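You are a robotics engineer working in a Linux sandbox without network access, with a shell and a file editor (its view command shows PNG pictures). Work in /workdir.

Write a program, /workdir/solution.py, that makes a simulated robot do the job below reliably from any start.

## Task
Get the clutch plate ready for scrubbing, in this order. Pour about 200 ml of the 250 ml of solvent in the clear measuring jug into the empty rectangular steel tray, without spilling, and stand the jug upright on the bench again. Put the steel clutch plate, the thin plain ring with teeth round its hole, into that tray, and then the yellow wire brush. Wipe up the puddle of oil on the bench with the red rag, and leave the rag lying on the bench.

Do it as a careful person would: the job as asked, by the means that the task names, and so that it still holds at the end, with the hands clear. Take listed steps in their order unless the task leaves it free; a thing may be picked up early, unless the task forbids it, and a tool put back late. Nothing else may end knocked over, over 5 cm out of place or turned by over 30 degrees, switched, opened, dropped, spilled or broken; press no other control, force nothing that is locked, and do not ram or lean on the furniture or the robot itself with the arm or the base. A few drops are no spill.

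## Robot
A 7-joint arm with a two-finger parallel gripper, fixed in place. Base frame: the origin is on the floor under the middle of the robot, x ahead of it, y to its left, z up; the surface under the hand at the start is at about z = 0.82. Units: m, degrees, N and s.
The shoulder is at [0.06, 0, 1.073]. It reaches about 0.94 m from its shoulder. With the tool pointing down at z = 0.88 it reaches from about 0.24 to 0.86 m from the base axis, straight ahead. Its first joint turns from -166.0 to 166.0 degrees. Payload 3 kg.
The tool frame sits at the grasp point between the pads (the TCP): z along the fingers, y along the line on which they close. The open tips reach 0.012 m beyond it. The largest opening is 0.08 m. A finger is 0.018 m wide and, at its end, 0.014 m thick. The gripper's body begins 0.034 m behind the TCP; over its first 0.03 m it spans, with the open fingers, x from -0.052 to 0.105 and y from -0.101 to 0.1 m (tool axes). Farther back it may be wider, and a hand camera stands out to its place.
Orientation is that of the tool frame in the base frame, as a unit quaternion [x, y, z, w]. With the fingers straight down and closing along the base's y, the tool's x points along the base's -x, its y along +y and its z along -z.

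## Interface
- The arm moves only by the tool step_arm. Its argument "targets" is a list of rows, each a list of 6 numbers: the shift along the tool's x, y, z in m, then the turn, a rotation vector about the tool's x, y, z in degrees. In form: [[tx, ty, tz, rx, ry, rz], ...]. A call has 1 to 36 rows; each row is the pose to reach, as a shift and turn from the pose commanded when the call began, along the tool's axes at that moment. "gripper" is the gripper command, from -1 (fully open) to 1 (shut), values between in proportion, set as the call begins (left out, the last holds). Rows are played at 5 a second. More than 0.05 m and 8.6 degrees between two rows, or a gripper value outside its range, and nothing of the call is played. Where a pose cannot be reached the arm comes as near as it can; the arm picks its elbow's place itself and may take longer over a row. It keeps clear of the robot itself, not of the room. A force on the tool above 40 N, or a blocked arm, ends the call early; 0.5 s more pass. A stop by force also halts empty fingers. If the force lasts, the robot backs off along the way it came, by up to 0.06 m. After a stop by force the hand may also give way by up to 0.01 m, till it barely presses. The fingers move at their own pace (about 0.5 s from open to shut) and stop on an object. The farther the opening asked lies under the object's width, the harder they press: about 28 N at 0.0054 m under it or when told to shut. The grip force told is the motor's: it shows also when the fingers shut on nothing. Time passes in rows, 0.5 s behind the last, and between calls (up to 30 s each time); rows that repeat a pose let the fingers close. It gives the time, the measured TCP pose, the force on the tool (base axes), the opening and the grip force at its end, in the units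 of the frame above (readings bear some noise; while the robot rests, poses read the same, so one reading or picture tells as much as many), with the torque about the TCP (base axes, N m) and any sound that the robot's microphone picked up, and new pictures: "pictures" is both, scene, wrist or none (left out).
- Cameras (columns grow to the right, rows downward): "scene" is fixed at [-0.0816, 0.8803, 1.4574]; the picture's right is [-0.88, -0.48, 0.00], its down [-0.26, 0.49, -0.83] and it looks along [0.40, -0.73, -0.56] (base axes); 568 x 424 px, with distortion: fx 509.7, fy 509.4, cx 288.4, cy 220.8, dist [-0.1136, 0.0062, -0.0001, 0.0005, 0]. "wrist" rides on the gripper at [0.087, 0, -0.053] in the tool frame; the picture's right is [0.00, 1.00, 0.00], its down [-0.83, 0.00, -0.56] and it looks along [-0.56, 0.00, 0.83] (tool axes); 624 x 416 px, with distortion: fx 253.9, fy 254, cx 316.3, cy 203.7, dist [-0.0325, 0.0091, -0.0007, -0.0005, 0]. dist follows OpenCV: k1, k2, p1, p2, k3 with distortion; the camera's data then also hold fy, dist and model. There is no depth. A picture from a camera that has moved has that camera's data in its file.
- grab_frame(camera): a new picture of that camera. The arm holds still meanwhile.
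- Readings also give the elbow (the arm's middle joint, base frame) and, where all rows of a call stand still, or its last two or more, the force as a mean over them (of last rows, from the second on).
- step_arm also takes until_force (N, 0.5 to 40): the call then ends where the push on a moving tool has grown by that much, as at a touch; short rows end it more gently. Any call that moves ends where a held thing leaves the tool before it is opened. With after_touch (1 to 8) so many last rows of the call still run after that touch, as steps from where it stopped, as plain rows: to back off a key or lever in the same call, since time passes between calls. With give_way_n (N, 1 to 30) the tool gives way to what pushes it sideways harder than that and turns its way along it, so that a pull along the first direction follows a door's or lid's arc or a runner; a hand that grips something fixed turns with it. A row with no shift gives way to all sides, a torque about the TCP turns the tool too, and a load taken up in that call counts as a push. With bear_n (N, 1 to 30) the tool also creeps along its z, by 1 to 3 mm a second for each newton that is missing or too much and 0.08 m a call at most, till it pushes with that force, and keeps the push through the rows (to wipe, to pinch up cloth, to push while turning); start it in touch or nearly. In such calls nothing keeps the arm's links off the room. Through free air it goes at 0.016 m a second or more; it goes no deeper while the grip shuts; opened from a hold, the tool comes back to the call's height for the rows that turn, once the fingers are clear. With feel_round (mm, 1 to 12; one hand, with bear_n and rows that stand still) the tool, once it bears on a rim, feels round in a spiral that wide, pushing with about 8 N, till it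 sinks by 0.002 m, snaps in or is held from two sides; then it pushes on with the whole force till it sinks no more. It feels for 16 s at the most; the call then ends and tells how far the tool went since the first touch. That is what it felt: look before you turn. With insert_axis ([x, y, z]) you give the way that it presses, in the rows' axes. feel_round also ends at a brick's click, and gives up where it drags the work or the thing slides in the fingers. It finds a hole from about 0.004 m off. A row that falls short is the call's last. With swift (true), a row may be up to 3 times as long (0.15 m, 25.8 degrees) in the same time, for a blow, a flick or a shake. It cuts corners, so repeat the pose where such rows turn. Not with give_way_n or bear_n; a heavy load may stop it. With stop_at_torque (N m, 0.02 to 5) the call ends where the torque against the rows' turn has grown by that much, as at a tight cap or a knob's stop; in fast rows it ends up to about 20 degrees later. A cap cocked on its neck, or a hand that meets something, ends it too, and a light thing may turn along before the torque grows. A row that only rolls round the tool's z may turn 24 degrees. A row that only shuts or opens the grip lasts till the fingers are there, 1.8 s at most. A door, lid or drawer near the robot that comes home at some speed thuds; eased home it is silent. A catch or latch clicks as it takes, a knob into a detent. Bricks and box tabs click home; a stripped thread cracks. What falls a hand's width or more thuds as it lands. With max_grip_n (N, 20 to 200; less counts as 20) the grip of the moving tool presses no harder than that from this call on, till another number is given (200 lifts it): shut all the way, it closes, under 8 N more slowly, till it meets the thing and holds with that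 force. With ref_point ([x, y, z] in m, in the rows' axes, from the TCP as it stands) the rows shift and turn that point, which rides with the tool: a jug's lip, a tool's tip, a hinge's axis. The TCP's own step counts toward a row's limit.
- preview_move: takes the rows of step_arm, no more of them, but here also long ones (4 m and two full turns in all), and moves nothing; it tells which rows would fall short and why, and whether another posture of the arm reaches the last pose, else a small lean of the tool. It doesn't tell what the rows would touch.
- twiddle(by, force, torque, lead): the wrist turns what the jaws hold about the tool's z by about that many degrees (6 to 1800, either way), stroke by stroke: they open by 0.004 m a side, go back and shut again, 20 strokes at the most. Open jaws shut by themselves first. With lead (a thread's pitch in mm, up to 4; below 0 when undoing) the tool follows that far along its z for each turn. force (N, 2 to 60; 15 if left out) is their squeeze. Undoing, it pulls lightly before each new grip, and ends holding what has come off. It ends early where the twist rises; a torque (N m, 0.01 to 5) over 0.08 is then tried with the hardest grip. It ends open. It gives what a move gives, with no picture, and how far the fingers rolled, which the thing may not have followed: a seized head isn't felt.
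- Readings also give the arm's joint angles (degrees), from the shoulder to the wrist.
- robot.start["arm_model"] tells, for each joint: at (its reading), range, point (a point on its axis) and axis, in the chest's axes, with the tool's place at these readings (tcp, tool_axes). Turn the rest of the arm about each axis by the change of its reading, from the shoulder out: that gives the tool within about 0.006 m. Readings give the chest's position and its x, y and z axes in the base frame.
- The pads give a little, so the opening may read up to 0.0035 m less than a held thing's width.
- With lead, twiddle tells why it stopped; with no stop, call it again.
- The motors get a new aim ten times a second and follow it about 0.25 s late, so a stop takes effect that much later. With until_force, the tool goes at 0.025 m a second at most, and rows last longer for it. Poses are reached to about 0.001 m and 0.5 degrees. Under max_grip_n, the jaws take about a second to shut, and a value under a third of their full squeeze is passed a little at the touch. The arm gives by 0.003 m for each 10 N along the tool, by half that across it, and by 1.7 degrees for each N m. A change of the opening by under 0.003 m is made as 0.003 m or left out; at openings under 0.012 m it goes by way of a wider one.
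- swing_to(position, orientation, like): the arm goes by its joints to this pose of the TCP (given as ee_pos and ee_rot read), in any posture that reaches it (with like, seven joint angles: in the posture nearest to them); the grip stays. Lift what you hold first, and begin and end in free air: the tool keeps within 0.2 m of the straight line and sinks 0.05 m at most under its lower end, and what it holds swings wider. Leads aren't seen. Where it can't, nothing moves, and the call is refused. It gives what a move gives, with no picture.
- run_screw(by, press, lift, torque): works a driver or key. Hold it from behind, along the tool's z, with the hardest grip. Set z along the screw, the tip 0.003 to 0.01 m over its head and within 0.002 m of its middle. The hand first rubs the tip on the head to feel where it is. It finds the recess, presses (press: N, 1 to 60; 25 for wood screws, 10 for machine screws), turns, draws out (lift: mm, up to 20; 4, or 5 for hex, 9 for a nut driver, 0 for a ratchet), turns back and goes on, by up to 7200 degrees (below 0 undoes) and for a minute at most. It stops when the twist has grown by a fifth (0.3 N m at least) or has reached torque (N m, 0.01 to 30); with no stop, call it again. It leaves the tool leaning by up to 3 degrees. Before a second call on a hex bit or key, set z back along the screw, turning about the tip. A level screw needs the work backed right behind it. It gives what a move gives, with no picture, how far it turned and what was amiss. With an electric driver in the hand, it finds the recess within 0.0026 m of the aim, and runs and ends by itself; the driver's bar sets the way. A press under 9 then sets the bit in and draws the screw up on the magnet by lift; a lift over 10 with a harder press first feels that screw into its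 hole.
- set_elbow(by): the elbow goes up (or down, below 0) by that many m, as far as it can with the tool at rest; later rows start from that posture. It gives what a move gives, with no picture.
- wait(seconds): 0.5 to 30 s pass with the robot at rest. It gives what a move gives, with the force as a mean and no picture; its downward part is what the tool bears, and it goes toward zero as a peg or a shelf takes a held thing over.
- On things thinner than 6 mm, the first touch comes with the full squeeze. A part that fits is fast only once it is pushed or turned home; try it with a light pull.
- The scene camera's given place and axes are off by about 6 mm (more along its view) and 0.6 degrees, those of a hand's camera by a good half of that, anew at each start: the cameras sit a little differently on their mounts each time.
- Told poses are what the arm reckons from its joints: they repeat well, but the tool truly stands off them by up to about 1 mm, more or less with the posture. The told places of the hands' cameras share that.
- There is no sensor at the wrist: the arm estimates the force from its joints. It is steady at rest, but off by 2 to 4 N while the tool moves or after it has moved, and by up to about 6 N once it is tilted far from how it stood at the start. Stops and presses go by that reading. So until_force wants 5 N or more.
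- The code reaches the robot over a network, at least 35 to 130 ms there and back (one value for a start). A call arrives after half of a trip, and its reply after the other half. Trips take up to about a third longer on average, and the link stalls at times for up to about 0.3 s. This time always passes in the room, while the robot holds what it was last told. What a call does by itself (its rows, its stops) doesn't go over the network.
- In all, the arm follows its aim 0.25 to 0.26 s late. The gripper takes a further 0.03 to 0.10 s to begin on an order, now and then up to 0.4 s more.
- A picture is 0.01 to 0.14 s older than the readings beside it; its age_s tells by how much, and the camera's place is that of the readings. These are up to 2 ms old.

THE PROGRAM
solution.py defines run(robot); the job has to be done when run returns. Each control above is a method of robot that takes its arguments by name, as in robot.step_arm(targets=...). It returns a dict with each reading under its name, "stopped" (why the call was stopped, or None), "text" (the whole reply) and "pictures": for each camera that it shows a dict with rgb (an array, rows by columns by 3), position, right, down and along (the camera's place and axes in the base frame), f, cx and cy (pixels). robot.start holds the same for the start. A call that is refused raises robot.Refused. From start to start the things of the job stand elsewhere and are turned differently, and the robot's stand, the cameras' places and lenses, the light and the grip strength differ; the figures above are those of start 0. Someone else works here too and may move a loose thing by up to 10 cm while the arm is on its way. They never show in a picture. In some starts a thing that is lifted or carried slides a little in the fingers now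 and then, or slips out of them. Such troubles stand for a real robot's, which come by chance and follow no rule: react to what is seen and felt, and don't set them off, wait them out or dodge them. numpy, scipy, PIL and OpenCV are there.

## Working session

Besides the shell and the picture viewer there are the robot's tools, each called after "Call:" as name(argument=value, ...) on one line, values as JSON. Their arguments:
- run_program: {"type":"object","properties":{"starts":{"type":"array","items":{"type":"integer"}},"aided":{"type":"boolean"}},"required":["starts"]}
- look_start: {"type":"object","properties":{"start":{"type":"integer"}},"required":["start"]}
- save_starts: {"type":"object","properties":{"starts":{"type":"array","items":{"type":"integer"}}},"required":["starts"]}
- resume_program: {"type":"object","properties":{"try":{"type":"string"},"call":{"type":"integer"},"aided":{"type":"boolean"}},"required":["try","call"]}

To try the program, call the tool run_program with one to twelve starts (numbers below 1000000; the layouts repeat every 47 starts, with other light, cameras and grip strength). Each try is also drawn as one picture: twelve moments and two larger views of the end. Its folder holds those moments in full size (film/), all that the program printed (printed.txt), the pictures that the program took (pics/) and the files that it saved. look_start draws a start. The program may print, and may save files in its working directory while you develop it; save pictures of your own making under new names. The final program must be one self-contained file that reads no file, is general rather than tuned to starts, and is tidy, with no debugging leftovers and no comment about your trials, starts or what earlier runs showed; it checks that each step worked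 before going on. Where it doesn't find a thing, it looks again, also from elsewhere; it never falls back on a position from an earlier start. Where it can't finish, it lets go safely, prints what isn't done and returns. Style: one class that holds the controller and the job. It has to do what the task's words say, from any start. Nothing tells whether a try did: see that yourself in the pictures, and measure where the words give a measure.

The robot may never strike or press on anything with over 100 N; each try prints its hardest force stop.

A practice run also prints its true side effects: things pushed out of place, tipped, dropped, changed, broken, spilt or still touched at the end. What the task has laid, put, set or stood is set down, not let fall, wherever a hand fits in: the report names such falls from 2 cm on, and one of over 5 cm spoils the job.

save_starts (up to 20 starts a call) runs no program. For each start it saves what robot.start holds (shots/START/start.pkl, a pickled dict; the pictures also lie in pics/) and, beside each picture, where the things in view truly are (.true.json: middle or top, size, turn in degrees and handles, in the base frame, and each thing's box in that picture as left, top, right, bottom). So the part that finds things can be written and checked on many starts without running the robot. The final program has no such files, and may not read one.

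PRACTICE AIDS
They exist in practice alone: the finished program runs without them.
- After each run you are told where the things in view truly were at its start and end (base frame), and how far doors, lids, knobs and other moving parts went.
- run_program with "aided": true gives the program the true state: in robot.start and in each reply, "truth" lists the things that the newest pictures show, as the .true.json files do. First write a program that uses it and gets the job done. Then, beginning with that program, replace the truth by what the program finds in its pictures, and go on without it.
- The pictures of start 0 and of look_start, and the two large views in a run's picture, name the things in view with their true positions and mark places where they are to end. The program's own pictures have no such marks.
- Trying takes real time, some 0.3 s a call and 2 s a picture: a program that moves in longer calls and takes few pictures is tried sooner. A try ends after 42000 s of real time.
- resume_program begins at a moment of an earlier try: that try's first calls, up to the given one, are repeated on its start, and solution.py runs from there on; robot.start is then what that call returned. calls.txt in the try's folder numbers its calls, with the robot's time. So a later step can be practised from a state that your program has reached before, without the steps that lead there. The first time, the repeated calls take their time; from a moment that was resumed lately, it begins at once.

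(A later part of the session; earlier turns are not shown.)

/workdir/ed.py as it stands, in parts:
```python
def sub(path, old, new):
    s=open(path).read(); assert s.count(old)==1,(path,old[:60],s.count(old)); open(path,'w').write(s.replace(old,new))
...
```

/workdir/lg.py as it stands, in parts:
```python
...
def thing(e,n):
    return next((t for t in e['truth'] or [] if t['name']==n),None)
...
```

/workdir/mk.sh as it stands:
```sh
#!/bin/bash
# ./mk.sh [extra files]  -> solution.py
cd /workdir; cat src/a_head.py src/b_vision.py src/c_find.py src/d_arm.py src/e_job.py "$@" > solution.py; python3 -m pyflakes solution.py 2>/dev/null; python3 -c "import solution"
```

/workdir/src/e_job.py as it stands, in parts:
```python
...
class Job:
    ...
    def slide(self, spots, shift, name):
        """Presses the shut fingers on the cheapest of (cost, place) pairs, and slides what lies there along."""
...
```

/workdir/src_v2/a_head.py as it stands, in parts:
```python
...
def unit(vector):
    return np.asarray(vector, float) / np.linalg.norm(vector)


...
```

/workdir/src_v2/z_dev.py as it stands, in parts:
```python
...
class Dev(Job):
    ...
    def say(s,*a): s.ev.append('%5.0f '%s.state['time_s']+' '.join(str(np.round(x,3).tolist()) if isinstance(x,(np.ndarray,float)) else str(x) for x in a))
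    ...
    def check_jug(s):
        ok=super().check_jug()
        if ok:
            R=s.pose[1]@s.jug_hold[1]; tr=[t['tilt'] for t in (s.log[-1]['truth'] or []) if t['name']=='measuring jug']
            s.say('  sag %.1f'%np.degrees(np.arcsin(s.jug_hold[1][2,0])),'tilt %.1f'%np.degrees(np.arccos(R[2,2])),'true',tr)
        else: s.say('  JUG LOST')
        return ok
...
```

```bash
cd /workdir && cat src/c_find.py
```

```text
# ---------------------------------------------------------------- finding things
# Each finder takes views and a region (the corners of a convex patch of the bench) and gives
# what it found there, or None.

def chart_of(views, region, height=0.0, step=0.0025):
    low, high = region.min(0), region.max(0)
    area = chart(views, (low + high) / 2, (high - low).max() / 2 + 0.15, height, step)
    corners = np.rint((region - area.grid[0, 0, :2]) / step).astype(np.int32)
    area.inside = cv2.fillConvexPoly(np.zeros(area.seen.shape, np.uint8), corners, 1) > 0
    return area


def region_round(place, radius):
    return np.asarray(place)[:2] + arc(radius, count=17)[:-1, :2]


def cells_near(area, place, radius):
    return np.linalg.norm((area.grid - place)[..., :2], axis=-1) < radius


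def morph(mask, operation, size):
    disc = cv2.getStructuringElement(cv2.MORPH_ELLIPSE, (size, size))
    return cv2.morphologyEx(mask.astype(np.uint8), operation, disc) > 0


def patches(area, mask, smallest):
    """The connected patches of a mask whose middle is in the region, the largest first."""
    count, labels, stats, middles = cv2.connectedComponentsWithStats(mask.astype(np.uint8))
    return [labels == k for k in sorted(range(1, count), key=lambda k: -stats[k, 4])
            if stats[k, 4] * area.step ** 2 > smallest
            and area.inside[int(middles[k, 1]), int(middles[k, 0])]]


def room_in(area, mask):
    """For each cell, how far it is from the edge of a mask."""
    return cv2.distanceTransform(np.pad(mask, 1).astype(np.uint8), cv2.DIST_L2, 5)[1:-1, 1:-1] * area.step


def contrast(area, image, inner, *outers):
    """Mean under one stencil less the highest mean under others; stencils are tests of x and y."""
    ticks = np.arange(-round(0.16 / area.step), round(0.16 / area.step) + 1) * area.step
    stencils = [test(*np.meshgrid(ticks, ticks)).astype(np.float32) for test in (inner, *outers)]
    means = [cv2.filter2D(image.astype(np.float32), -1, s / s.sum()) for s in stencils]
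    return means[0] - np.max(means[1:], 0)


def ring(inner, outer):
    return lambda x, y: (np.hypot(x, y) >= inner) & (np.hypot(x, y) <= outer)


def peaks(area, score, count):
    score = np.where(area.inside, score, -1).astype(np.float32)
    cells = np.argwhere((score == cv2.dilate(score, np.ones((15, 15)))) & (score > 0.03))
    return sorted(map(tuple, cells), key=lambda cell: -score[cell])[:count]


def bare_wood(area):
    return (area.seen & (area.grey < 0.2) & (abs(area.red) < 0.13) & (area.yellow < 0.1)
            & (area.light > -0.45))


def find_bench(views):
    area = chart_of(views, region_round([0.45, 0.0], 0.9), step=0.005)
    found = patches(area, morph(bare_wood(area), cv2.MORPH_OPEN, 9), 0.15)
    if found:
        return cv2.convexHull(area.grid[found[0]][:, :2].astype(np.float32))[:, 0].astype(float)


def find_tray(views, region):
    area = chart_of(views, region, 0.04, 0.005)

    def box(yaw, margin):
        c, s = np.cos(np.radians(yaw)), np.sin(np.radians(yaw))
        long, wide = TRAY_HALF + margin
        return lambda x, y: (abs(c * x + s * y) < long) & (abs(c * y - s * x) < wide)

    yaws = np.arange(0, 180, 10)
    scores = np.array([contrast(area, np.clip(area.grey / 0.3, 0, 1), box(yaw, -0.012),
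                                lambda x, y, a=box(yaw, 0.03), b=box(yaw, 0.005): a(x, y) & ~b(x, y))
                       for yaw in yaws])
    fits = [best_fit(views, standing(outline(tray_edge())), [*area.grid[cell][:2], yaws[scores.argmax(0)[cell]]],
                     [0.021, 0.021, 14], [0.003, 0.003, 2]) for cell in peaks(area, scores.max(0), 2)]
    fit, support = max(fits, key=lambda f: f[1], default=(None, 0))
    if support > 0.5:
        return SimpleNamespace(place=on_bench(fit), yaw=fit[2])


def find_plate(views, region, height=0.002, least=0.9):
    """A circle of the plate's size with a plain face inside it, which the friction discs lack."""
    area = chart_of(views, region, height, 0.002)
    odd = np.clip(np.maximum(area.grey / 0.2, -area.light / 0.4), -0.5, 1.0)
    score = (circle_support(views, area, PLATE_RADIUS, height)
             + 0.3 * contrast(area, odd, ring(0.032, 0.05), ring(0, 0.02), ring(0.058, 0.066)))
    edge = standing(outline(arc(PLATE_RADIUS, height)))
    face = standing(outline(arc(0.038, height, count=36), arc(0.046, height, count=36),
                            *np.stack([arc(0.04, height), arc(0.046, height)], 1)))
    found = []
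    for cell in peaks(area, score, 4):
        fit, support = best_fit(views, edge, [*area.grid[cell][:2], 0], [0.004, 0.004, 0], [0.001, 0.001, 1], 2)
        plainness = support - edge_support(views, face(fit[None]))[0]
        found.append(SimpleNamespace(place=on_bench(fit), yaw=0.0, score=plainness + score[cell]))
    best = max(found, key=lambda plate: plate.score, default=None)
    if best and best.score > least:
        return best


def find_brush(views, region, height=BRUSH_BACK):
    area = chart_of(views, region, height - 0.003, 0.0015)
    yellow = (area.yellow > 0.3) & (abs(area.red) < 0.3) & (area.light > -0.7)
    for patch in patches(area, morph(yellow, cv2.MORPH_CLOSE, 7), 0.0006):
        points = area.grid[patch][:, :2]
        axes = np.linalg.svd(points - points.mean(0), full_matrices=False)[2]
        along, across = axes @ (points - points.mean(0)).T
        if abs(np.ptp(along) - BRUSH_LENGTH) < 0.03 and across.std() < 0.009:
            middle = points.mean(0) + axes[0] * (along.max() + along.min()) / 2
            return SimpleNamespace(place=on_bench(middle), yaw=heading(axes[0]))


def find_rag(views, region):
    """The largest patch of a dull red; red plastic is brighter."""
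    area = chart_of(views, region, 0.003, 0.005)
    for patch in patches(area, morph((area.red > 0.3) & (area.yellow < 0.2), cv2.MORPH_CLOSE, 5), 0.005):
        if np.median(area.light[patch]) < -0.4:
            cells = area.grid[patch]
            return SimpleNamespace(place=on_bench(cells.mean(0)), cells=cells, depth=room_in(area, patch)[patch])


def find_puddle(views, region, smallest=0.0008):
    area = chart_of(views, region)
    oily = ((area.yellow - area.red > 0.04) & (abs(area.red) < 0.12)
            & (area.light < -0.25) & (area.light > -1.0))
    oily = morph(morph(oily, cv2.MORPH_OPEN, 3), cv2.MORPH_CLOSE, 5)
    wood = bare_wood(area)
    for patch in patches(area, oily, smallest):
        rim = morph(patch, cv2.MORPH_DILATE, 15) & ~morph(patch, cv2.MORPH_DILATE, 7)
        if wood[rim].mean() > 0.5:
            cells = area.grid[patch]
            return SimpleNamespace(place=on_bench(cells.mean(0)), cells=cells)


def spot_jug(views, region, amount):
    """The place that looks most like a rim with a disc of liquid under it, and how much so."""
    level = jug_level(amount)
    area = chart_of(views, region, level, 0.002)
    liquid = circle_support(views, area, jug_bore(level), level)
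    score = circle_support(views, area, JUG_RIM, JUG_HEIGHT) + 0.5 * cv2.dilate(liquid, np.ones((3, 3)))
    cell = np.unravel_index(np.where(area.inside, score, -1).argmax(), score.shape)
    return on_bench(area.grid[cell]), score[cell]


def find_jug(views, region, amount):
    """The spout and the handle tell how the jug is turned."""
    place, score = spot_jug(views, region, amount)
    fit, _ = best_fit(views, standing(outline(arc(JUG_RIM, JUG_HEIGHT))), [*place[:2], 0],
                      [0.004, 0.004, 0], [0.001, 0.001, 1], 2)
    fit, _ = best_fit(views, standing(outline(jug_rim(-40, 40, 30), *HANDLE_TOP)), fit, [0, 0, 180], [1, 1, 1.5], 1)
    fit, support = best_fit(views, standing(outline(jug_rim(), *HANDLE_TOP)), fit, [0.002, 0.002, 4], [0.001, 0.001, 1])
    if score > 0.24 and support > 0.35:
        return SimpleNamespace(place=on_bench(fit), yaw=fit[2])


def refit_jug(view, jug, amount):
    """The standing jug once more, seen from behind its handle; None if it has been moved."""
    place, _ = spot_jug([view], region_round(jug.place, 0.13), amount)
    shape = outline(jug_rim(), HANDLE_TIP, *HANDLE_TOP, *HANDLE_BAR, arc(JUG_FOOT, 0.001, 110, 250, 30))
    fit, _ = best_fit([view], standing(shape), [*place[:2], jug.yaw], [0.005, 0.005, 10], [0.001, 0.001, 1])
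    if np.linalg.norm(place - jug.place) < 0.012 and abs(fit[2] - jug.yaw) < 9:
        return SimpleNamespace(place=on_bench(fit), yaw=fit[2])


def amount_in_jug(view, jug, least, most):
    """The ml in the standing jug, from where the edge of the liquid lies over the jug's foot."""
    foot = outline(arc(JUG_FOOT, 0.001, 115, 245, 30))
    edge = outline(arc(1.0, 0, -60, 60, 20), arc(1.0, 0, 120, 240, 20))

    def place(values):
        level = jug_level(values[:, 3, None, None, None])
        return np.concatenate([standing(part)(values) for part in (foot, edge * jug_bore(level) + level * UP)], 2)

    return best_fit([view], place, [*jug.place[:2], jug.yaw, (least + most) / 2],
                    [0.003, 0.003, 0, (most - least) / 2], [0.001, 0.001, 1, 7])[0][3]


def gripped_jug(view, tool, jug):
    """The jug's frame in the tool's, while it still stands on the bench."""
    fit, _ = best_fit([view], standing(JUG_IN_HAND), [*jug.place[:2], jug.yaw], [0.005, 0.005, 6], [0.001, 0.001, 1])
    return hold_of(tool, (on_bench(fit), turn("z", fit[2])))


def sagged_jug(view, tool, hold):
    """The jug's frame in the tool's after it has turned between the pads, and whether it has also slid down."""
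    def frames(values):
        swing = turn("y", values[..., 0]) @ turn("z", values[..., 1])
        origin = hold[0] - values[..., 2, None] * hold[1][:, 2]
        return (swing @ origin[..., None])[..., 0], swing @ hold[1]

    def place(values):
        origins, rotations = frames(values)
        return placed(JUG_IN_HAND @ np.swapaxes(rotations, 1, 2)[:, None] + origins[:, None, None], tool)

    turned, support = best_fit([view], place, [20, 0, 0], [30, 3, 0], [0.5, 1, 1])
    if support < 0.3:
        return hold, False
    lowered, _ = best_fit([view], place, turned + [-5, 0, 0.012], [9, 0, 0.018], [0.5, 1, 0.002])
    slid = lowered[2] > 0.0075
    return frames(lowered if slid else turned), slid
```

```bash
cd /workdir && cat src/d_arm.py
```

```text
# ---------------------------------------------------------------- the arm and the room it needs

def arm_model(start):
    model, chest, place = start["arm_model"], np.array(start["chest axes"]), np.array(start["chest position"])
    low, high = np.array(model["range"]).T
    axes = np.array(model["axis"]) @ chest
    return SimpleNamespace(at=np.array(model["at"]), low=low, high=high,
                           points=np.array(model["point"]) @ chest + place,
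                           axes=axes / np.linalg.norm(axes, axis=1)[:, None],
                           tcp=np.array(model["tcp"]) @ chest + place,
                           tool=Rotation.from_matrix((np.array(model["tool_axes"]) @ chest).T).as_matrix())


def forward(arm, joints):
    """The tool's pose at these joint angles, and how it moves with each of them."""
    rotation, shift, points, axes = np.eye(3), np.zeros(3), [], []
    turns = Rotation.from_rotvec(arm.axes * (joints - arm.at)[:, None], degrees=True).as_matrix()
    for point, axis, own in zip(arm.points, arm.axes, turns):
        points.append(rotation @ point + shift)
        axes.append(rotation @ axis)
        rotation = rotation @ own
        shift = points[-1] - rotation @ point
    tcp = rotation @ arm.tcp + shift
    return tcp, rotation @ arm.tool, np.c_[np.cross(axes, tcp - np.array(points)), 0.3 * np.array(axes)].T


def twist_of(pose, middle=45.0):
    """How far the hand is turned from pointing away from the robot, within half a turn of middle."""
    return (heading(pose[1][:, 1]) - 90 - bearing(pose[0]) - middle + 180) % 360 - 180 + middle


def postures(arm, pose):
    """Joint angles that reach a pose clear of their limits: elbow up if possible, else swung aside."""
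    low, high = arm.low + [4, 4, 4, 30, 4, 4, 8], arm.high - [4, 4, 4, 1.5, 4, 4, 8]
    cramped = abs(twist_of(pose) - 45) > 140 or radius_of(pose[0]) < 0.35
    for swivel in (0, 60, -60) if cramped else (0,):
        joints = np.clip([bearing(pose[0]) - swivel, 10, swivel, 115, 0, 70, -twist_of(pose)], low, high)
        for _ in range(40):
            tcp, tool, jacobian = forward(arm, joints)
            error = np.r_[pose[0] - tcp, 0.3 * Rotation.from_matrix(pose[1] @ tool.T).as_rotvec()]
            share, free = (2 * joints - low - high) / (high - low), np.ones(7)
            comfort = -0.2 * share ** 5 * [1, 1, 1, 0.2, 1, 1, 1] - 0.2 * share * [0, 0, 1, 0, 0, 0, 0]
            for _ in range(2):
                inverse = (jacobian * free).T @ np.linalg.inv(jacobian * free @ jacobian.T + 1e-4 * np.eye(6))
                change = inverse @ error + (np.eye(7) - inverse @ jacobian) @ (comfort * free)
                free = free * ((abs(share) < 0.9999) | (share * change < 0))
            joints = np.clip(joints + np.degrees(change) / max(1, abs(change).max() / 0.3), low, high)
            if abs(change).max() < 0.004:
                break
        if np.linalg.norm(error) < 0.0015:
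            yield joints


def fingers_down(yaw, outward=0.0, place=None):
    """Tool rotation with the camera behind (seen along yaw), the fingertips leaning away from the robot."""
    away = turn("z", bearing(place)) if outward else np.eye(3)
    return away @ turn("y", -outward) @ away.T @ turn("z", yaw) @ DOWN


def camera_pose(place, distance, yaw, dip):
    """Tool pose from which the camera looks at a place, along yaw and down by dip."""
    rotation = turn("z", yaw) @ turn("y", dip - CAMERA_DIP) @ DOWN
    return place - distance * (turn("z", yaw) @ turn("y", dip))[:, 0] - rotation @ CAMERA, rotation


def hand_points(opening):
    body = lattice(np.linspace(-0.052, 0.105, 10), np.linspace(-0.101, 0.101, 12), [-0.034, -0.12])
    fingers = [[x, side * (opening / 2 + out), z] for x, side in product((-0.009, 0.009), (-1, 1))
               for out, z in ((0.014, 0.0), (0.024, -0.012), (0.036, -0.024))]
    return np.vstack([body, fingers])


def tip_depth(rotation, opening):
    """How far under the TCP the lowest corner of the fingertips is."""
    return abs(rotation[2]) @ [0.009, opening / 2 + 0.014, 0.012]


def beside_tray(points, tray):
    """Distance of points from the tray's outer edge as seen from above, below 0 inside."""
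    over = abs((points - tray.place) @ turn("z", tray.yaw)[:, :2]) - (TRAY_HALF - TRAY_CORNER)
    return np.linalg.norm(np.maximum(over, 0), axis=-1) + np.minimum(over.max(-1), 0) - TRAY_CORNER


def pouring_pose(spot, yaw, tilt):
    """The jug with its lip over a spot, as low as the tray's rim lets it be."""
    rotation = turn("z", yaw) @ turn("y", tilt)
    origin = spot - rotation @ [JUG_LIP, 0, JUG_HEIGHT]
    origin[2] = BENCH + TRAY_HEIGHT + 0.02 - (JUG_POINTS @ rotation[2]).min()
    return origin, rotation


def rocking_poses(place, yaw, hold):
    """Poses of the upright hand that rock the sagging jug from the edge of its foot till it stands."""
    level = turn("z", yaw)
    tilt = np.degrees(np.arcsin(hold[1][2, 0]))
    edge = np.array([np.copysign(JUG_FOOT, tilt), 0, 0])
    arm = -hold[0] @ hold[1] - edge
    return [(place + level @ (edge + turn("y", angle) @ arm), level @ DOWN)
            for angle in np.linspace(tilt, 0, 2 + int(abs(tilt) / 13))]


def blend(start, goal, twists, fractions):
    """Poses between two others: round the shoulder, with the wrist turning between given twists."""
    ends = []
    for (place, rotation), twist in zip((start, goal), twists):
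        lean = Rotation.from_matrix(turn("z", -bearing(place) - twist) @ rotation @ DOWN).as_rotvec()
        ends.append([bearing(place), radius_of(place), place[2], twist, *lean])
    return [(SHOULDER + turn("z", angle) @ [radius, 0, height],
             turn("z", angle + twist) @ Rotation.from_rotvec(lean).as_matrix() @ DOWN)
            for angle, radius, height, twist, *lean in np.c_[1 - fractions, fractions] @ np.array(ends)]


def apart(first, second):
    """Distance and angle between two poses."""
    return (np.linalg.norm(first[0] - second[0]),
            np.degrees(Rotation.from_matrix(first[1].T @ second[1]).magnitude()))


def strokes(leg, speed, spin):
    """A stretch as poses for the rows, eased at both ends, in pieces that each fit into one call."""
    probes = blend(*leg, np.linspace(0, 1, 13))
    length, angle = 12 * np.max([apart(*pair) for pair in zip(probes, probes[1:])], 0)
    count = max(1, np.ceil(8 * max(length / speed, angle / spin)))
    pieces = int(np.ceil(count / 36))
    eased = (1 - np.cos(np.linspace(0, np.pi, 1 + int(np.ceil(count / pieces)))[1:])) / 2
    return [blend(*leg, (piece + eased) / pieces) for piece in range(pieces)]


def aloft(pose):
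    """The nearest pose that is high over everything and well within reach."""
    radius = np.clip(radius_of(pose[0]), 0.35, 0.62)
    return SHOULDER + turn("z", bearing(pose[0])) @ [radius, 0, max(pose[0][2], 1.08)], pose[1]
```

```bash
cd /workdir && sed -n 1,310p src/e_job.py
```

```text
# ---------------------------------------------------------------- the controller and the job

class Job:
    """Moves the arm, looks for the things and does the steps of the job, checking each."""

    def __init__(self, robot):
        self.robot, self.state, self.arm = robot, robot.start, arm_model(robot.start)
        picture = robot.start["pictures"]["wrist"]
        axes = np.transpose([picture[name] for name in ("right", "down", "along")])
        self.camera = hold_of(self.pose, (picture["position"], Rotation.from_matrix(axes).as_matrix()))
        self.mount = np.zeros(6)            # correction of the wrist camera's told place
        self.views, self.surveys = [], 0    # the latest pictures of the whole bench
        self.bench = self.tray = self.jug = None
        self.amount = FILL                  # ml in the jug
        self.stands = []                    # places and headings at which the jug may be set down
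        self.load = None                    # points of the held thing, in the tool frame
        self.jug_hold = None                # the jug's frame in the tool's, while it is held

    def run(self):
        steps = [("pour the solvent and stand the jug up", self.pour_solvent),
                 ("put the plate into the tray", self.put_plate_in_tray),
                 ("put the brush into the tray", self.put_brush_in_tray),
                 ("wipe up the oil", self.wipe_oil)]
        for number, (_, step) in enumerate(steps):
            try:
                step()
            except (RuntimeError, self.robot.Refused) as trouble:
                self.let_go()
                print(f"Not done: {'; '.join(name for name, _ in steps[number:])} ({trouble}).")
                return
        self.let_go()
        print("The job is done.")

    def let_go(self):
        """Sets down whatever is held and takes the hand clear."""
        try:
            if self.jug_hold is not None:
                self.stand_jug(self.stands)
            elif self.load is not None:
                self.lower((on_bench(self.pose[0], 0.012), self.pose[1]))
                self.open(0.06)
            self.travel(aloft(self.pose))
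        except (RuntimeError, self.robot.Refused) as trouble:
            print(f"The hand is not clear ({trouble}).")

    # ------------------------------------------------------------ moving

    @property
    def pose(self):
        return np.array(self.state["ee_pos"]), Rotation.from_quat(self.state["ee_rot"]).as_matrix()

    def rows(self, poses):
        shifts = [hold_of(self.pose, pose) for pose in poses]
        return [[*shift.tolist(), *Rotation.from_matrix(rotation).as_rotvec(degrees=True).tolist()]
                for shift, rotation in shifts]

    def legs(self, corners):
        """The stretches from here through the corners, as arguments for blend."""
        start, twist = self.pose, twist_of(self.pose, -self.state["joint angles"][6])
        for goal in corners:
            near = twist_of(goal, twist)
            twists = twist, near if abs(near - twist) < 20 else twist_of(goal)
            yield start, goal, twists
            start, twist = goal, twists[1]

    def has_posture(self, *poses):
        return all(next(postures(self.arm, pose), None) is not None for pose in poses)

    def in_reach(self, *corners):
        """Whether the arm gets through the corners from the posture that it is in."""
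        fractions = np.linspace(0, 1, 1 + min(6, 36 // len(corners)))[1:]
        poses = [pose for leg in self.legs(corners) for pose in blend(*leg, fractions)]
        return "short" not in self.robot.preview_move(targets=self.rows(poses))["text"]

    def move(self, *corners, speed=0.22, spin=38.0, **options):
        """Takes the tool through the corners at these top speeds; tells whether it got there unhindered."""
        calls = [[]]
        for stroke in reversed([stroke for leg in self.legs(corners) for stroke in strokes(leg, speed, spin)]):
            if len(stroke) + len(calls[0]) > 36:
                calls.insert(0, [])
            calls[0] = stroke + calls[0]
        for poses in calls:
            self.state = self.robot.step_arm(targets=self.rows(poses), **options)
            if self.state["stopped"]:
                return False
        distance, angle = apart(self.pose, corners[-1])
        return distance < 0.012 and angle < 4

    def lower(self, goal, force=6.0):
        """Goes slowly to a pose, or till the tool touches; gives the distance that is left."""
        self.move(goal, speed=0.018, until_force=force)
        return apart(self.pose, goal)[0]

    def clearance(self, pose, opening, load=None):
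        """Least height of the hand, and of its load, over the bench, the tray and the standing jug."""
        points = hand_points(opening)
        points = placed(points if load is None else np.vstack([points, load]), pose)
        ground = np.full(len(points), BENCH)
        if self.tray:
            ground += np.interp(beside_tray(points, self.tray), [-0.024, -0.016, 0.008, 0.0081],
                                [0, TRAY_HEIGHT, TRAY_HEIGHT, 0])
        if self.jug and self.jug_hold is None:
            x, y, _ = ((points - self.jug.place) @ turn("z", self.jug.yaw)).T
            ground[(np.hypot(x, y) < 0.085) | (np.hypot(x + 0.085, y) < 0.04)] = BENCH + JUG_HEIGHT
        return (points[:, 2] - ground).min()

    def route(self, goal, margin=0.025):
        """The corners of a low way to a pose: up or down, across above everything, and on to it."""
        level = min(self.pose[0][2], goal[0][2])
        ends = [raised(pose, level - pose[0][2]) for pose in (self.pose, goal)]
        across = blend(*list(self.legs(ends))[1], np.linspace(0, 1, 25))
        lift = max(0, margin - min(self.clearance(pose, self.state["width"], self.load) for pose in across))
        return [raised(pose, lift) for pose in ends] + [goal]

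    def travel(self, goal, *onward, **speeds):
        """Takes a low way to a pose, provided that the onward poses are in reach from there."""
        corners = self.route(goal)
        return self.in_reach(*corners, *onward) and self.move(*corners, **speeds)

    def fly(self, goal, *onward):
        """Takes the empty hand to a pose, changing the arm's posture high above the bench if need be."""
        place, rotation = aloft(goal)
        for joints in postures(self.arm, (goal, *onward)[-1]):
            if abs(joints - self.state["joint angles"])[[0, 2, 4, 6]].max() > 45:
                self.travel(aloft(self.pose))
                with suppress(self.robot.Refused):
                    if self.pose[0][2] > 1.06:
                        self.state = self.robot.swing_to(position=place.tolist(), like=joints.tolist(),
                                                         orientation=Rotation.from_matrix(rotation).as_quat().tolist())
            if self.travel(goal, *onward):
                return True
        return False

    def open(self, opening):
        self.state = self.robot.step_arm(targets=[[0] * 6] * 3, gripper=1 - opening / 0.04)
        self.load = self.jug_hold = None

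    def shut(self, **options):
        self.state = self.robot.step_arm(targets=[[0] * 6] * 5, gripper=1, **options)

    def holds(self, widths):
        return widths[0] < self.state["width"] < widths[1]

    def reachable(self, options, hover):
        """The poses among (cost, pose) pairs that the arm reaches, also from above, cheapest first."""
        return (pose for _, pose in sorted(options, key=lambda option: option[0])
                if self.has_posture(pose, raised(pose, hover)))

    def hover_over(self, options, hover):
        """Takes the empty hand above the cheapest of such poses that it gets to, and gives that pose."""
        return next((pose for pose in islice(self.reachable(options, hover), 12)
                     if self.fly(raised(pose, hover), pose)), None)

    # ------------------------------------------------------------ looking

    def look(self):
        picture = self.robot.grab_frame(camera="wrist")["pictures"]["wrist"]
        camera = placed(self.camera[0], self.pose), self.pose[1] @ self.camera[1]
        return remount(make_view(picture, camera, self.state["width"]), self.mount)

    def inspect(self, place, side=0, distance=0.3, dip=72):
        """A view of a place, from as near to the wanted direction and distance as the arm gets."""
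        for farther, aside, tipped in product((0, 0.12, 0.24), (0, 30, -30), (0, -12, 12, -24)):
            pose = camera_pose(place, distance + farther, bearing(place) + side + aside, dip + tipped)
            if self.clearance(pose, 0.08) > 0.03 and self.fly(pose):
                return self.look()
        raise RuntimeError("no pose to look from")

    def survey(self):
        """Pictures of the whole bench, each time from other places."""
        self.open(0.08)
        angles = np.arange(-50, 71, 30) + (0, 12, -12)[self.surveys % 3]
        self.views = []
        for number, angle in enumerate(sorted(angles, reverse=bool(bearing(self.pose[0]) > 10))):
            radius, height, dip = ((0.33, 1.32, 72), (0.42, 1.29, 62))[(number + self.surveys) % 2]
            if self.fly(camera_pose(SHOULDER + turn("z", angle) @ [radius, 0, height], 0, angle, dip)):
                self.views.append(self.look())
        if not self.views:
            raise RuntimeError("no pose to look from")
        if not self.surveys:
            self.mount = calibrate(self.views)
        self.surveys += 1
        self.bench = find_bench(self.views)

    def search(self, finder, name):
        """Finds a thing in the latest pictures of the whole bench, or else in new ones."""
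        for attempt in range(4):
            if attempt or not self.views:
                self.survey()
            found = self.bench is not None and finder(self.views, self.bench)
            if found:
                return found
        raise RuntimeError(f"the {name} is not to be seen")

    def locate(self, finder, name, near=None):
        """Finds a thing in a close view: near a place, from several sides, or else anywhere."""
        for attempt in range(3):
            if attempt:
                self.survey()
            if attempt or near is None:
                near = self.search(finder, name).place
            for side in (0, 70, -70):
                found = finder([self.inspect(near, side)], region_round(near, 0.17))
                if found:
                    return found
        raise RuntimeError(f"the {name} is not to be seen")

    def bare_places(self, vacated):
        """Places on the bench and the free room round each; vacated(chart) marks what no longer lies there."""
        area = chart_of(self.views, self.bench, step=0.005)
        room = room_in(area, area.inside & morph(bare_wood(area) | vacated(area), cv2.MORPH_CLOSE, 3))[::4, ::4]
        return area.grid[::4, ::4][room > 0.05], room[room > 0.05]

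    # ------------------------------------------------------------ pouring

    def pour_solvent(self):
        """Pours, and reads the level in the jug once it stands again; pours once more if too much is left."""
        self.measure_jug()
        self.tray = self.locate(find_tray, "tray")
        self.stands, rest, pours = self.stands_for_jug(), None, 0
        for _ in range(8):
            view = self.approach_jug()
            if view:
                if rest is None:
                    self.amount = amount_in_jug(view, self.jug, FILL - 50, FILL + 50)
                    rest = (FILL if abs(self.amount - FILL) < 15 else self.amount) - PORTION
                else:
                    self.amount = amount_in_jug(view, self.jug, 25, self.amount + 60)
                if self.amount < rest + TOLERANCE or pours == 2:
                    self.move(raised(self.pose, 0.08))
                    return
                if self.take_jug() and self.pour(jug_tilt(rest) + pours):
                    pours += 1
                    if self.stand_jug(self.stands):
                        continue
                self.stand_jug([(self.jug.place, self.jug.yaw), *self.stands])
            self.open(0.08)
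            self.move(raised(self.pose, max(0, 1.08 - self.pose[0][2])))
            self.measure_jug(self.jug.place)
            self.tray = self.locate(find_tray, "tray", self.tray.place)
        raise RuntimeError("the solvent could not be poured")

    def measure_jug(self, near=None):
        """Finds the jug from three sides; these pictures also refine the camera's place."""
        finder = partial(find_jug, amount=self.amount)
        for attempt in range(3):
            if attempt:
                self.survey()
            if attempt or near is None:
                near = self.search(finder, "jug").place
            views = [self.inspect(on_bench(near, 0.07), side, 0.32, dip) for side, dip in ((0, 80), (90, 62), (-80, 62))]
            self.mount = calibrate(self.views + views)
            jug = finder(views, region_round(near, 0.17))
            if jug:
                self.jug = jug
                return
        raise RuntimeError("the jug is not to be seen")

    def stands_for_jug(self):
        """Bare places near the jug's own, where it is not in the way of the later steps, each with headings."""
        places, room = self.bare_places(lambda area: cells_near(area, self.jug.place, 0.08))
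        cost = np.linalg.norm(places - self.jug.place, axis=1) + 3 * np.maximum(0.1 - room, 0) + (room < 0.075)
        cost += 5 * np.maximum(abs(radius_of(places) - 0.52) - 0.14, 0)
        others = [finder(self.views, self.bench) for finder in (find_plate, find_brush, find_puddle)]
        for thing in filter(None, [self.tray, *others]):
            cost += 5 * np.maximum(0.26 - np.linalg.norm(places - thing.place, axis=1), 0)
        return [(place, bearing(place) + side) for place in [*places[np.argsort(cost)[:3]], self.jug.place]
                for side in (90, 45, 135, 0, -60, 180)]

    def jug_grip(self, rotation=None):
        """The tool pose at the handle of the standing jug; unless told otherwise, leaning as it does now."""
        if rotation is None:
            rotation = turn("z", self.jug.yaw + 90 - heading(self.pose[1][:, 1])) @ self.pose[1]
        return placed(JUG_GRIP, (self.jug.place, turn("z", self.jug.yaw))), rotation

    def approach_jug(self):
        """Brings the open fingers just above the handle; gives the view from there, or None if the jug is gone."""
        self.open(0.07)
        options = [(abs(lean), self.jug_grip(turn("z", self.jug.yaw) @ turn("y", lean) @ DOWN))
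                   for lean in (0, 5, -5, 10, -10)]
        if not self.hover_over(options, 0.1):
            raise RuntimeError("the jug's handle is out of reach")
        for height in (0.045, None):
            view = self.look()
            jug = refit_jug(view, self.jug, self.amount)
            if not jug:
                return None
            self.jug = jug
            if height and not self.move(raised(self.jug_grip(), height)):
                return None
        return view

    def take_jug(self):
        if self.lower(self.jug_grip()) > 0.004:
            return False
        self.shut()
        if not self.holds(HANDLE_WIDTHS):
            return False
        self.jug_hold = gripped_jug(self.look(), self.pose, self.jug)
        self.move(raised(self.pose, 0.08), speed=0.05)
        return self.check_jug()

    def check_jug(self):
        """Sees how the jug hangs in the fingers; tells whether it is still held where it was gripped."""
        if self.jug_hold is not None and not self.holds(HANDLE_WIDTHS):
            self.jug.place = on_bench(placed(self.jug_hold[0], self.pose))
            self.load = self.jug_hold = None
        if self.jug_hold is None:
            return False
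```

```bash
cd /workdir && sed -n 310,610p src/e_job.py; cat sm.py; cat ed.py; cat src/z_dump.py
```

```text
            return False
        self.jug_hold, slid = sagged_jug(self.look(), self.pose, self.jug_hold)
        self.load = placed(JUG_POINTS, self.jug_hold)
        return not slid

    def pouring_tool(self, spot, yaw, tilt):
        return tool_for(pouring_pose(spot, yaw, tilt), self.jug_hold)

    def plan_pour(self, last_tilt):
        """A spot over the tray and a direction for the spout that the arm can manage."""
        toward = unit(on_bench(SHOULDER) - self.tray.place)
        for nearer, side in product((0, 0.03), (100, 120, 80, -90, -70, 140, 60, -110, 160, 40, -50, 180)):
            yaw = bearing(self.tray.place) + side
            spot = self.tray.place + nearer * toward - 0.015 * turn("z", yaw)[:, 0]
            poses = [self.pouring_tool(spot, yaw, tilt) for tilt in (CARRY_TILT, 60, last_tilt + 5)]
            if self.has_posture(*poses) and self.in_reach(*self.route(poses[0]), *poses[1:]):
                return spot, yaw
        raise RuntimeError("the tray is out of reach for pouring")

    def pour(self, last_tilt):
        """Tips the jug over the tray, ever more slowly, up to a tilt; breaks off if it slides or is hindered."""
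        spot, yaw = self.plan_pour(last_tilt)
        if not self.travel(self.pouring_tool(spot, yaw, CARRY_TILT), speed=0.12, spin=25):
            return False
        done = all(self.check_jug() and self.move(self.pouring_tool(spot, yaw, tilt), spin=spin)
                   for tilt, spin in ((50, 10), (last_tilt - 10, 5), (last_tilt - 4, 4), (last_tilt, 3)))
        if done:
            self.state = self.robot.wait(seconds=3)
            self.amount = FILL - PORTION
            self.check_jug()
        if self.holds(HANDLE_WIDTHS):
            self.move(self.pouring_tool(spot, yaw, CARRY_TILT), spin=20)
        return done

    def stand_jug(self, stands):
        """Stands the jug at the first of these places that can be reached; False if it is not held till then."""
        self.check_jug()
        if self.jug_hold is None:
            return False
        for place, yaw in stands:
            poses = rocking_poses(place, yaw, self.jug_hold)
            corners = self.route(raised(poses[0], 0.035))
            if self.has_posture(corners[-1], poses[-1]) and self.in_reach(*corners, poses[-1]):
                break
        else:
            raise RuntimeError("there is no way to stand the jug up")
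        self.move(*corners, speed=0.15, spin=30)
        self.check_jug()
        if self.jug_hold is None:
            return False
        poses = rocking_poses(place, yaw, self.jug_hold)
        self.move(raised(poses[0], 0.015), speed=0.05)
        self.lower(raised(poses[0], -0.002), 5)
        self.move(*[raised(pose, 0.002) for pose in poses[1:]], speed=0.04, until_force=12)
        self.lower(raised(self.pose, -0.012), 5)
        self.open(0.07)
        self.jug = SimpleNamespace(place=place, yaw=yaw)
        self.move(raised(self.pose, 0.05), speed=0.08)
        return True

    # ------------------------------------------------------------ the plate and the brush

    def put_plate_in_tray(self):
        def grips(plate):
            """The thin wall of the ring can only be pinched with the fingertips flat on the bench."""
            for yaw, side in product(range(0, 360, 15), (-1, 1)):
                rotation = fingers_down(yaw)
                place = plate.place + side * (PLATE_RADIUS + PLATE_HOLE) / 2 * rotation[:, 1]
                yield 0, (place + tip_depth(rotation, 0.046) * UP, rotation)

        self.put_in_tray(SimpleNamespace(
            name="plate", find=find_plate, find_in_tray=partial(find_plate, height=TRAY_FLOOR + 0.002, least=0.6),
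            grips=grips, opening=0.046, widths=(0.024, 0.033), press=0.003,
            points=PLATE_POINTS, yaws=range(0, 360, 15), room=np.array([0.03, 0.0, 0.0])))

    def put_brush_in_tray(self):
        def grips(brush):
            for flip, along, roll, outward in product((0, 180), (0, -0.02, 0.02), (0, -7, 7, -14, 14),
                                                      (0, -5, -10, 12, 24)):
                rotation = fingers_down(brush.yaw + flip, outward, brush.place) @ turn("x", roll)
                place = brush.place + along * turn("z", brush.yaw)[:, 0]
                cost = 40 * abs(along) + abs(roll) / 10 + abs(outward) / 5
                yield cost, (place + (tip_depth(rotation, 0.04) + 0.002) * UP, rotation)

        self.put_in_tray(SimpleNamespace(
            name="brush", find=find_brush, find_in_tray=partial(find_brush, height=TRAY_FLOOR + BRUSH_BACK),
            grips=grips, opening=0.04, widths=(0.004, 0.024), press=0.0,
            points=BRUSH_POINTS, yaws=(0, 180), room=np.array([0.0, 0.03, 0.0])))

    def put_in_tray(self, kind):
        """Picks a thing up and lays it into the tray, anew wherever it is if it was missed or lost."""
        near, misses = None, 0
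        for attempt in range(12):
            thing = self.locate(kind.find, kind.name, near)
            grip = self.hover_over(self.grips_on(kind, thing, attempt), 0.11) if misses < 2 else None
            hold = grip and self.pick_up(kind, thing, grip)
            if hold:
                self.lower_into_tray(kind, hold)
            elif not grip:
                self.slide_into_the_open(kind, thing)
            misses = misses + 1 if grip and not hold else 0
            near = on_bench(self.pose[0])
            self.open(kind.opening)
            self.move(raised(self.pose, max(0, 0.95 - self.pose[0][2])))
            self.open(0.08)
            if hold and beside_tray(near, self.tray) < 0.05 and self.is_in_tray(kind):
                return
        raise RuntimeError(f"the {kind.name} did not get into the tray")

    def grips_on(self, kind, thing, attempt):
        """The grips for which there is room, with their costs; each attempt prefers another direction."""
        grips = [(cost, pose, self.clearance(pose, kind.opening)) for cost, pose in kind.grips(thing)]
        wanted = (45, 15, 75)[attempt % 3]
        return [(cost + 600 * max(0, 0.006 - room) + abs(twist_of(pose) - wanted) / 200, pose)
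                for cost, pose, room in grips if room > 0.001]

    def pick_up(self, kind, thing, grip):
        """Grips the thing under the hand and gives its frame in the tool's; None if it was moved or missed."""
        again = kind.find([self.look()], region_round(thing.place, 0.02))
        if not again or abs((again.yaw - thing.yaw + 90) % 180 - 90) > 8:
            return None
        grip = grip[0] + again.place - thing.place, grip[1]
        self.open(kind.opening)
        if not self.move(raised(grip, 0.018)) or self.lower(raised(grip, -kind.press)) > 0.007:
            return None
        self.shut()
        across = self.pose[1][:, 1]
        along = unit(np.cross(across, UP))
        hold = hold_of(self.pose, (again.place, np.c_[along, across, np.cross(along, across)]))
        if self.holds(kind.widths):
            self.load = placed(kind.points, hold)
            self.move(raised(self.pose, 0.03), speed=0.05)
        return hold if self.holds(kind.widths) else None

    def lower_into_tray(self, kind, hold):
        """Carries the held thing to the tray and lowers it as far as the hand fits in."""
        options, tray, away = [], turn("z", self.tray.yaw), turn("z", bearing(self.tray.place))
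        for yaw, shift, outward in product(kind.yaws, (0, -0.5, 0.5, -1, 1), (0, 4, 8)):
            place = self.tray.place + tray @ (shift * kind.room) + (TRAY_FLOOR + 0.002) * UP
            pose = tool_for((place, away @ turn("y", -outward) @ away.T @ turn("z", self.tray.yaw + yaw)), hold)
            lift = max(0.002 - self.clearance(pose, kind.opening), place[2] - placed(self.load, pose)[:, 2].min())
            cost = 100 * lift + abs(shift) / 3 + outward / 5 + abs(twist_of(pose) - 45) / 400
            options.append((cost, raised(pose, lift)))
        for pose in self.reachable(options, 0.08):
            beside = self.beside_rim(pose)
            if self.in_reach(*self.route(beside), raised(beside, 0.04), raised(pose, 0.05), pose):
                if self.travel(beside, speed=0.2) and self.move(*self.route(raised(pose, 0.01), 0.008)):
                    self.lower(pose)
                elif self.holds(kind.widths):
                    raise RuntimeError(f"the {kind.name} met something on its way")
                return
        raise RuntimeError("the tray is out of reach")

    def beside_rim(self, pose):
        """A pose in the tray, moved out past the handier of its long sides, as low as the hand is now."""
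        across = 0.16 * turn("z", self.tray.yaw)[:, 1]
        place = min(pose[0] + across, pose[0] - across,
                    key=lambda place: np.linalg.norm(place - self.pose[0]) + 2 * radius_of(place))
        return np.r_[place[:2], self.pose[0][2]], pose[1]

    def slide_into_the_open(self, kind, thing):
        """Slides a thing that lies awkwardly to the nearest roomy place well within reach."""
        places, room = self.bare_places(lambda area: cells_near(area, thing.place, 0.03))
        cost = np.linalg.norm(places - thing.place, axis=1) + 3 * np.maximum(0.12 - room, 0)
        cost += 3 * np.maximum(abs(radius_of(places) - 0.53) - 0.17, 0)
        cost += 3 * np.maximum(0.25 - np.linalg.norm(places - self.jug.place, axis=1), 0)
        spots = np.unique([on_bench(pose[0]).round(2) for _, pose in kind.grips(thing)], axis=0)
        shift = places[cost.argmin()] - thing.place
        self.slide([(-20 * (spot - thing.place) @ unit(shift), spot) for spot in spots], shift, kind.name)

    def slide(self, spots, shift, name):
        """Presses the shut fingers on the cheapest of (cost, place) pairs, and slides what lies there along."""
        options = []
        for (cost, spot), twist, outward in product(spots, range(-90, 181, 30), (0, 10, 20)):
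            rotation = fingers_down(bearing(spot) + twist, outward, spot)
            pose = on_bench(spot, 0.002 + tip_depth(rotation, 0.0)), rotation
            if min(self.clearance((pose[0] + share * shift, rotation), 0.0) for share in (0, 0.5, 1)) > 0.004:
                options.append((cost + outward / 10 + abs(twist) / 200, pose))
        pose = self.hover_over(options, 0.07)
        if pose is None:
            raise RuntimeError(f"the {name} is out of reach")
        self.shut()
        self.move(raised(pose, 0.02))
        self.lower(raised(pose, -0.008))
        self.move((self.pose[0] + shift, pose[1]), speed=0.06, bear_n=8)
        self.move(raised(self.pose, 0.06))

    def is_in_tray(self, kind):
        for side in (0, 70):
            view = self.inspect(self.tray.place, side)
            self.tray = find_tray([view], region_round(self.tray.place, 0.12)) or self.tray
            thing = kind.find_in_tray([view], region_round(self.tray.place, 0.09))
            if thing and beside_tray(thing.place, self.tray) < -0.02:
                return True
        return False

    # ------------------------------------------------------------ wiping

    def wipe_oil(self):
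        """Wipes and lays the rag aside, till a close look finds no more oil."""
        self.survey()
        puddle = self.locate(find_puddle, "puddle")
        place, near, wiped = puddle.place, None, False
        for _ in range(8):
            rag = self.locate(find_rag, "rag", near)
            if wiped:
                puddle = find_puddle([self.inspect(place, 0, 0.24)], region_round(place, 0.1), 0.00005)
                if not puddle:
                    return
            wiped = self.pinch_rag(rag) and self.rub(puddle) and self.lay_rag_aside(place, rag)
            near = on_bench(self.pose[0])
            self.open(0.08)
            self.move(raised(self.pose, 0.1))
        raise RuntimeError("some oil is left")

    def pinch_rag(self, rag):
        """Pinches up a fold well inside the rag's edges; a rag that is too far out is first drawn nearer."""
        options = []
        inside = rag.depth > min(0.055, 0.8 * rag.depth.max())
        for cell, depth in zip(rag.cells[inside][::7], rag.depth[inside][::7]):
            for twist in range(-90, 181, 30):
                pose = on_bench(cell, 0.014), fingers_down(bearing(cell) + twist)
                if radius_of(cell) < 0.81 and self.clearance(pose, 0.08) > 0.004:
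                    options.append((100 * max(0, 0.085 - depth) + 5 * radius_of(cell) + abs(twist) / 200, pose))
        grip = self.hover_over(options, 0.06)
        if grip is None:
            near = (rag.depth > 0.018) & (radius_of(rag.cells) < 0.87)
            spots = list(zip(-100 * rag.depth[near][::3], rag.cells[near][::3]))
            self.slide(spots, 0.14 * unit(on_bench(SHOULDER) - rag.place), "rag")
            return False
        self.move(raised(grip, 0.015))
        self.lower(raised(grip, -0.008))
        self.state = self.robot.step_arm(targets=[[0] * 6] * 3, bear_n=12)
        self.shut(bear_n=12)
        self.load = np.zeros((1, 3))
        self.move(raised(self.pose, 0.03), speed=0.04)
        return self.holds(RAG_WIDTHS)

    def drag(self, goal):
        """Pulls the rag over the bench to a pose, round the tray, and presses it down there."""
        corners = [(on_bench(pose[0], 0.045), pose[1]) for pose in (self.pose, goal)]
        way = blend(*list(self.legs(corners))[1], np.linspace(0, 1, 15))
        place, rotation = min(way, key=lambda pose: beside_tray(pose[0], self.tray))
        gap = beside_tray(place, self.tray)
        if gap < 0.045:
            corners.insert(1, (place + (0.08 - gap) * unit(on_bench(place) - self.tray.place), rotation))
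        if not self.move(*corners, raised(goal, 0.012), speed=0.12, spin=30):
            return False
        self.lower(raised(goal, -0.008))
        return self.holds(RAG_WIDTHS)

    def rub(self, puddle):
        """Presses the rag on the bench and runs it over the puddle, lane by lane."""
        plans = []
        for yaw in range(0, 360, 10):
            rotation, middle = fingers_down(yaw), on_bench(puddle.place, 0.014)
            x, y, _ = ((puddle.cells - puddle.place) @ rotation).T
            lanes = [[(middle + rotation @ [across, along, 0], rotation) for along in (y.min() - 0.03, y.max() + 0.03)]
                     for across in np.linspace(x.min(), x.max(), 13)[1:-1]]
            lanes = [lane for lane in lanes if min(self.clearance(pose, 0.0) for pose in lane) > 0.004]
            if lanes:
                plans.append((-len(lanes) + abs(twist_of(lanes[0][0])) / 100, lanes))
        lanes = next((lanes for _, lanes in sorted(plans, key=lambda plan: plan[0])
                      if self.has_posture(*lanes[0], *lanes[-1])), None)
        if lanes is None:
            raise RuntimeError("the puddle is out of reach")
        first = int(apart(self.pose, lanes[0][1])[0] < apart(self.pose, lanes[0][0])[0])
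        corners = [pose for number, lane in enumerate(np.linspace(0, len(lanes) - 1, 4).round().astype(int))
                   for pose in lanes[lane][::-1 if (number + first) % 2 else 1]]
        if not self.drag(corners[0]):
            return False
        for place, rotation in corners[1:]:
            self.move((np.r_[place[:2], self.pose[0][2]], rotation), speed=0.08, bear_n=8)
            if not self.holds(RAG_WIDTHS):
                return False
        return True

    def lay_rag_aside(self, puddle, rag):
        """Takes the rag back to a bare part of the bench, well away from where the puddle was."""
        options = []
        for place, space in zip(*self.bare_places(lambda area: cells_near(area, puddle, 0.07) | (area.red > 0.05))):
            pose = on_bench(place, 0.014), fingers_down(bearing(place))
            distance = np.linalg.norm(place - puddle)
            if 0.2 < distance < 0.4 and self.clearance(pose, 0.08) > 0.004:
                cost = abs(distance - 0.26) + 2 * max(0, 0.15 - space) + 0.2 * np.linalg.norm(place - rag.place)
                options.append((cost, pose))
        goal = next(self.reachable(options, 0.1), None)
        if goal is None:
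            raise RuntimeError("there is no room for the rag")
        return self.drag(goal)


def run(robot):
    Job(robot).run()
# sm.py runNNN : one-line summaries from events.txt / log.pkl
import glob,sys,re,pickle,numpy as np
for d in sorted(glob.glob(f'runs/{sys.argv[1]}*'),key=lambda d:int(d.split('start')[1].split('_')[0])):
    try: ev=open(d+'/events.txt').read().splitlines()
    except Exception: print(d,'no events'); continue
    am=[round(float(l.split()[-1])) for l in ev if 'AMOUNT' in l]
    tl=[l.split() for l in ev if ' sag ' in l]; top=max(tl,key=lambda w:float(w[4])) if tl else None
    odd=[re.sub(r'\S*/','',' '.join(l.split()[:3]))+(' LOST' if 'left the tool' in l else '') for l in ev if 'move-fail' in l or 'JUG LOST' in l]
    L=pickle.load(open(d+'/log.pkl','rb')); moved=[]; first={}; touched=set()
    sh={k:min([float(l.split()[0]) for l in ev if ' shut ' in l and k in l],default=1e9) for k in ('take_jug','put_plate','put_brush','wipe_oil')}
    names={'measuring jug':sh['take_jug'],'steel clutch plate':sh['put_plate'],'yellow wire brush':sh['put_brush'],'red rag':sh['wipe_oil']}
    for i,e in enumerate(L):
        for t in e['truth'] or []:
            n=t['name']
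            if (n in names or 'tray' in n) and e['time']<names.get(n,1e9):
                c=np.array(t['centre'])
                if n in first and np.linalg.norm(c-first[n])>.006: moved.append('%s %dmm @%d'%(n.split()[-1],np.linalg.norm(c-first[n])*1e3,i))
                first[n]=c
    print(d[5:],'t',ev[-1].split()[0],'looks',len(L),'ml',am,'top',top and ' '.join(top[2:3]+top[4:]),'shuts',sum(' shut ' in l for l in ev),'short',sum(' short ' in l for l in ev),*odd,*moved,'|',open(d+'/printed.txt').read().strip()[-120:].replace('The job is done.','ok'))
def sub(path, old, new):
    s=open(path).read(); assert s.count(old)==1,(path,old[:60],s.count(old)); open(path,'w').write(s.replace(old,new))
def cut(path, first, last, new):
    s=open(path).read(); i=s.index(first); j=s.index(last,i) if last else len(s); open(path,'w').write(s[:i]+new+s[j:])
A,B,C,D,J='src/a_head.py','src/b_vision.py','src/c_find.py','src/d_arm.py','src/e_job.py'
class Dump(Dev):
    def run(s):
        super().run()
        try:
            s.approach_jug(); s.take_jug(); spot=on_bench(s.jug.place); yaw=bearing(spot)+100
            s.travel(s.pouring_tool(spot,yaw,40)); s.move(s.pouring_tool(spot,yaw,100),spin=15); s.robot.wait(seconds=5); s.say('dumped',s.pose[1][2,2])
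        except Exception as e: print('dump failed',e)
Dev=Dump
```

```bash
cd /workdir && python3 - <<'E'
from ed import *
sub(J,"""        self.slide([(-20 * (spot - thing.place) @ unit(shift), spot) for spot in spots], shift, kind.name)
""","""        if np.linalg.norm(shift) > 0.03:
            self.slide([(-20 * (spot - thing.place) @ unit(shift), spot) for spot in spots], shift, kind.name)
""")
sub('src/z_dev.py',"""        ok=super().check_jug()
        if ok:""","""        had=s.jug_hold is not None; ok=super().check_jug()
        if s.jug_hold is not None:
            if not ok: s.say('  JUG SLID')""")
sub('src/z_dev.py',"else: s.say('  JUG LOST')","elif had: s.say('  JUG LOST')")
sub('sm.py',"or 'JUG LOST' in l","or 'JUG ' in l")
E
./mk.sh src/z_dev.py
```

```text
(no output)
```

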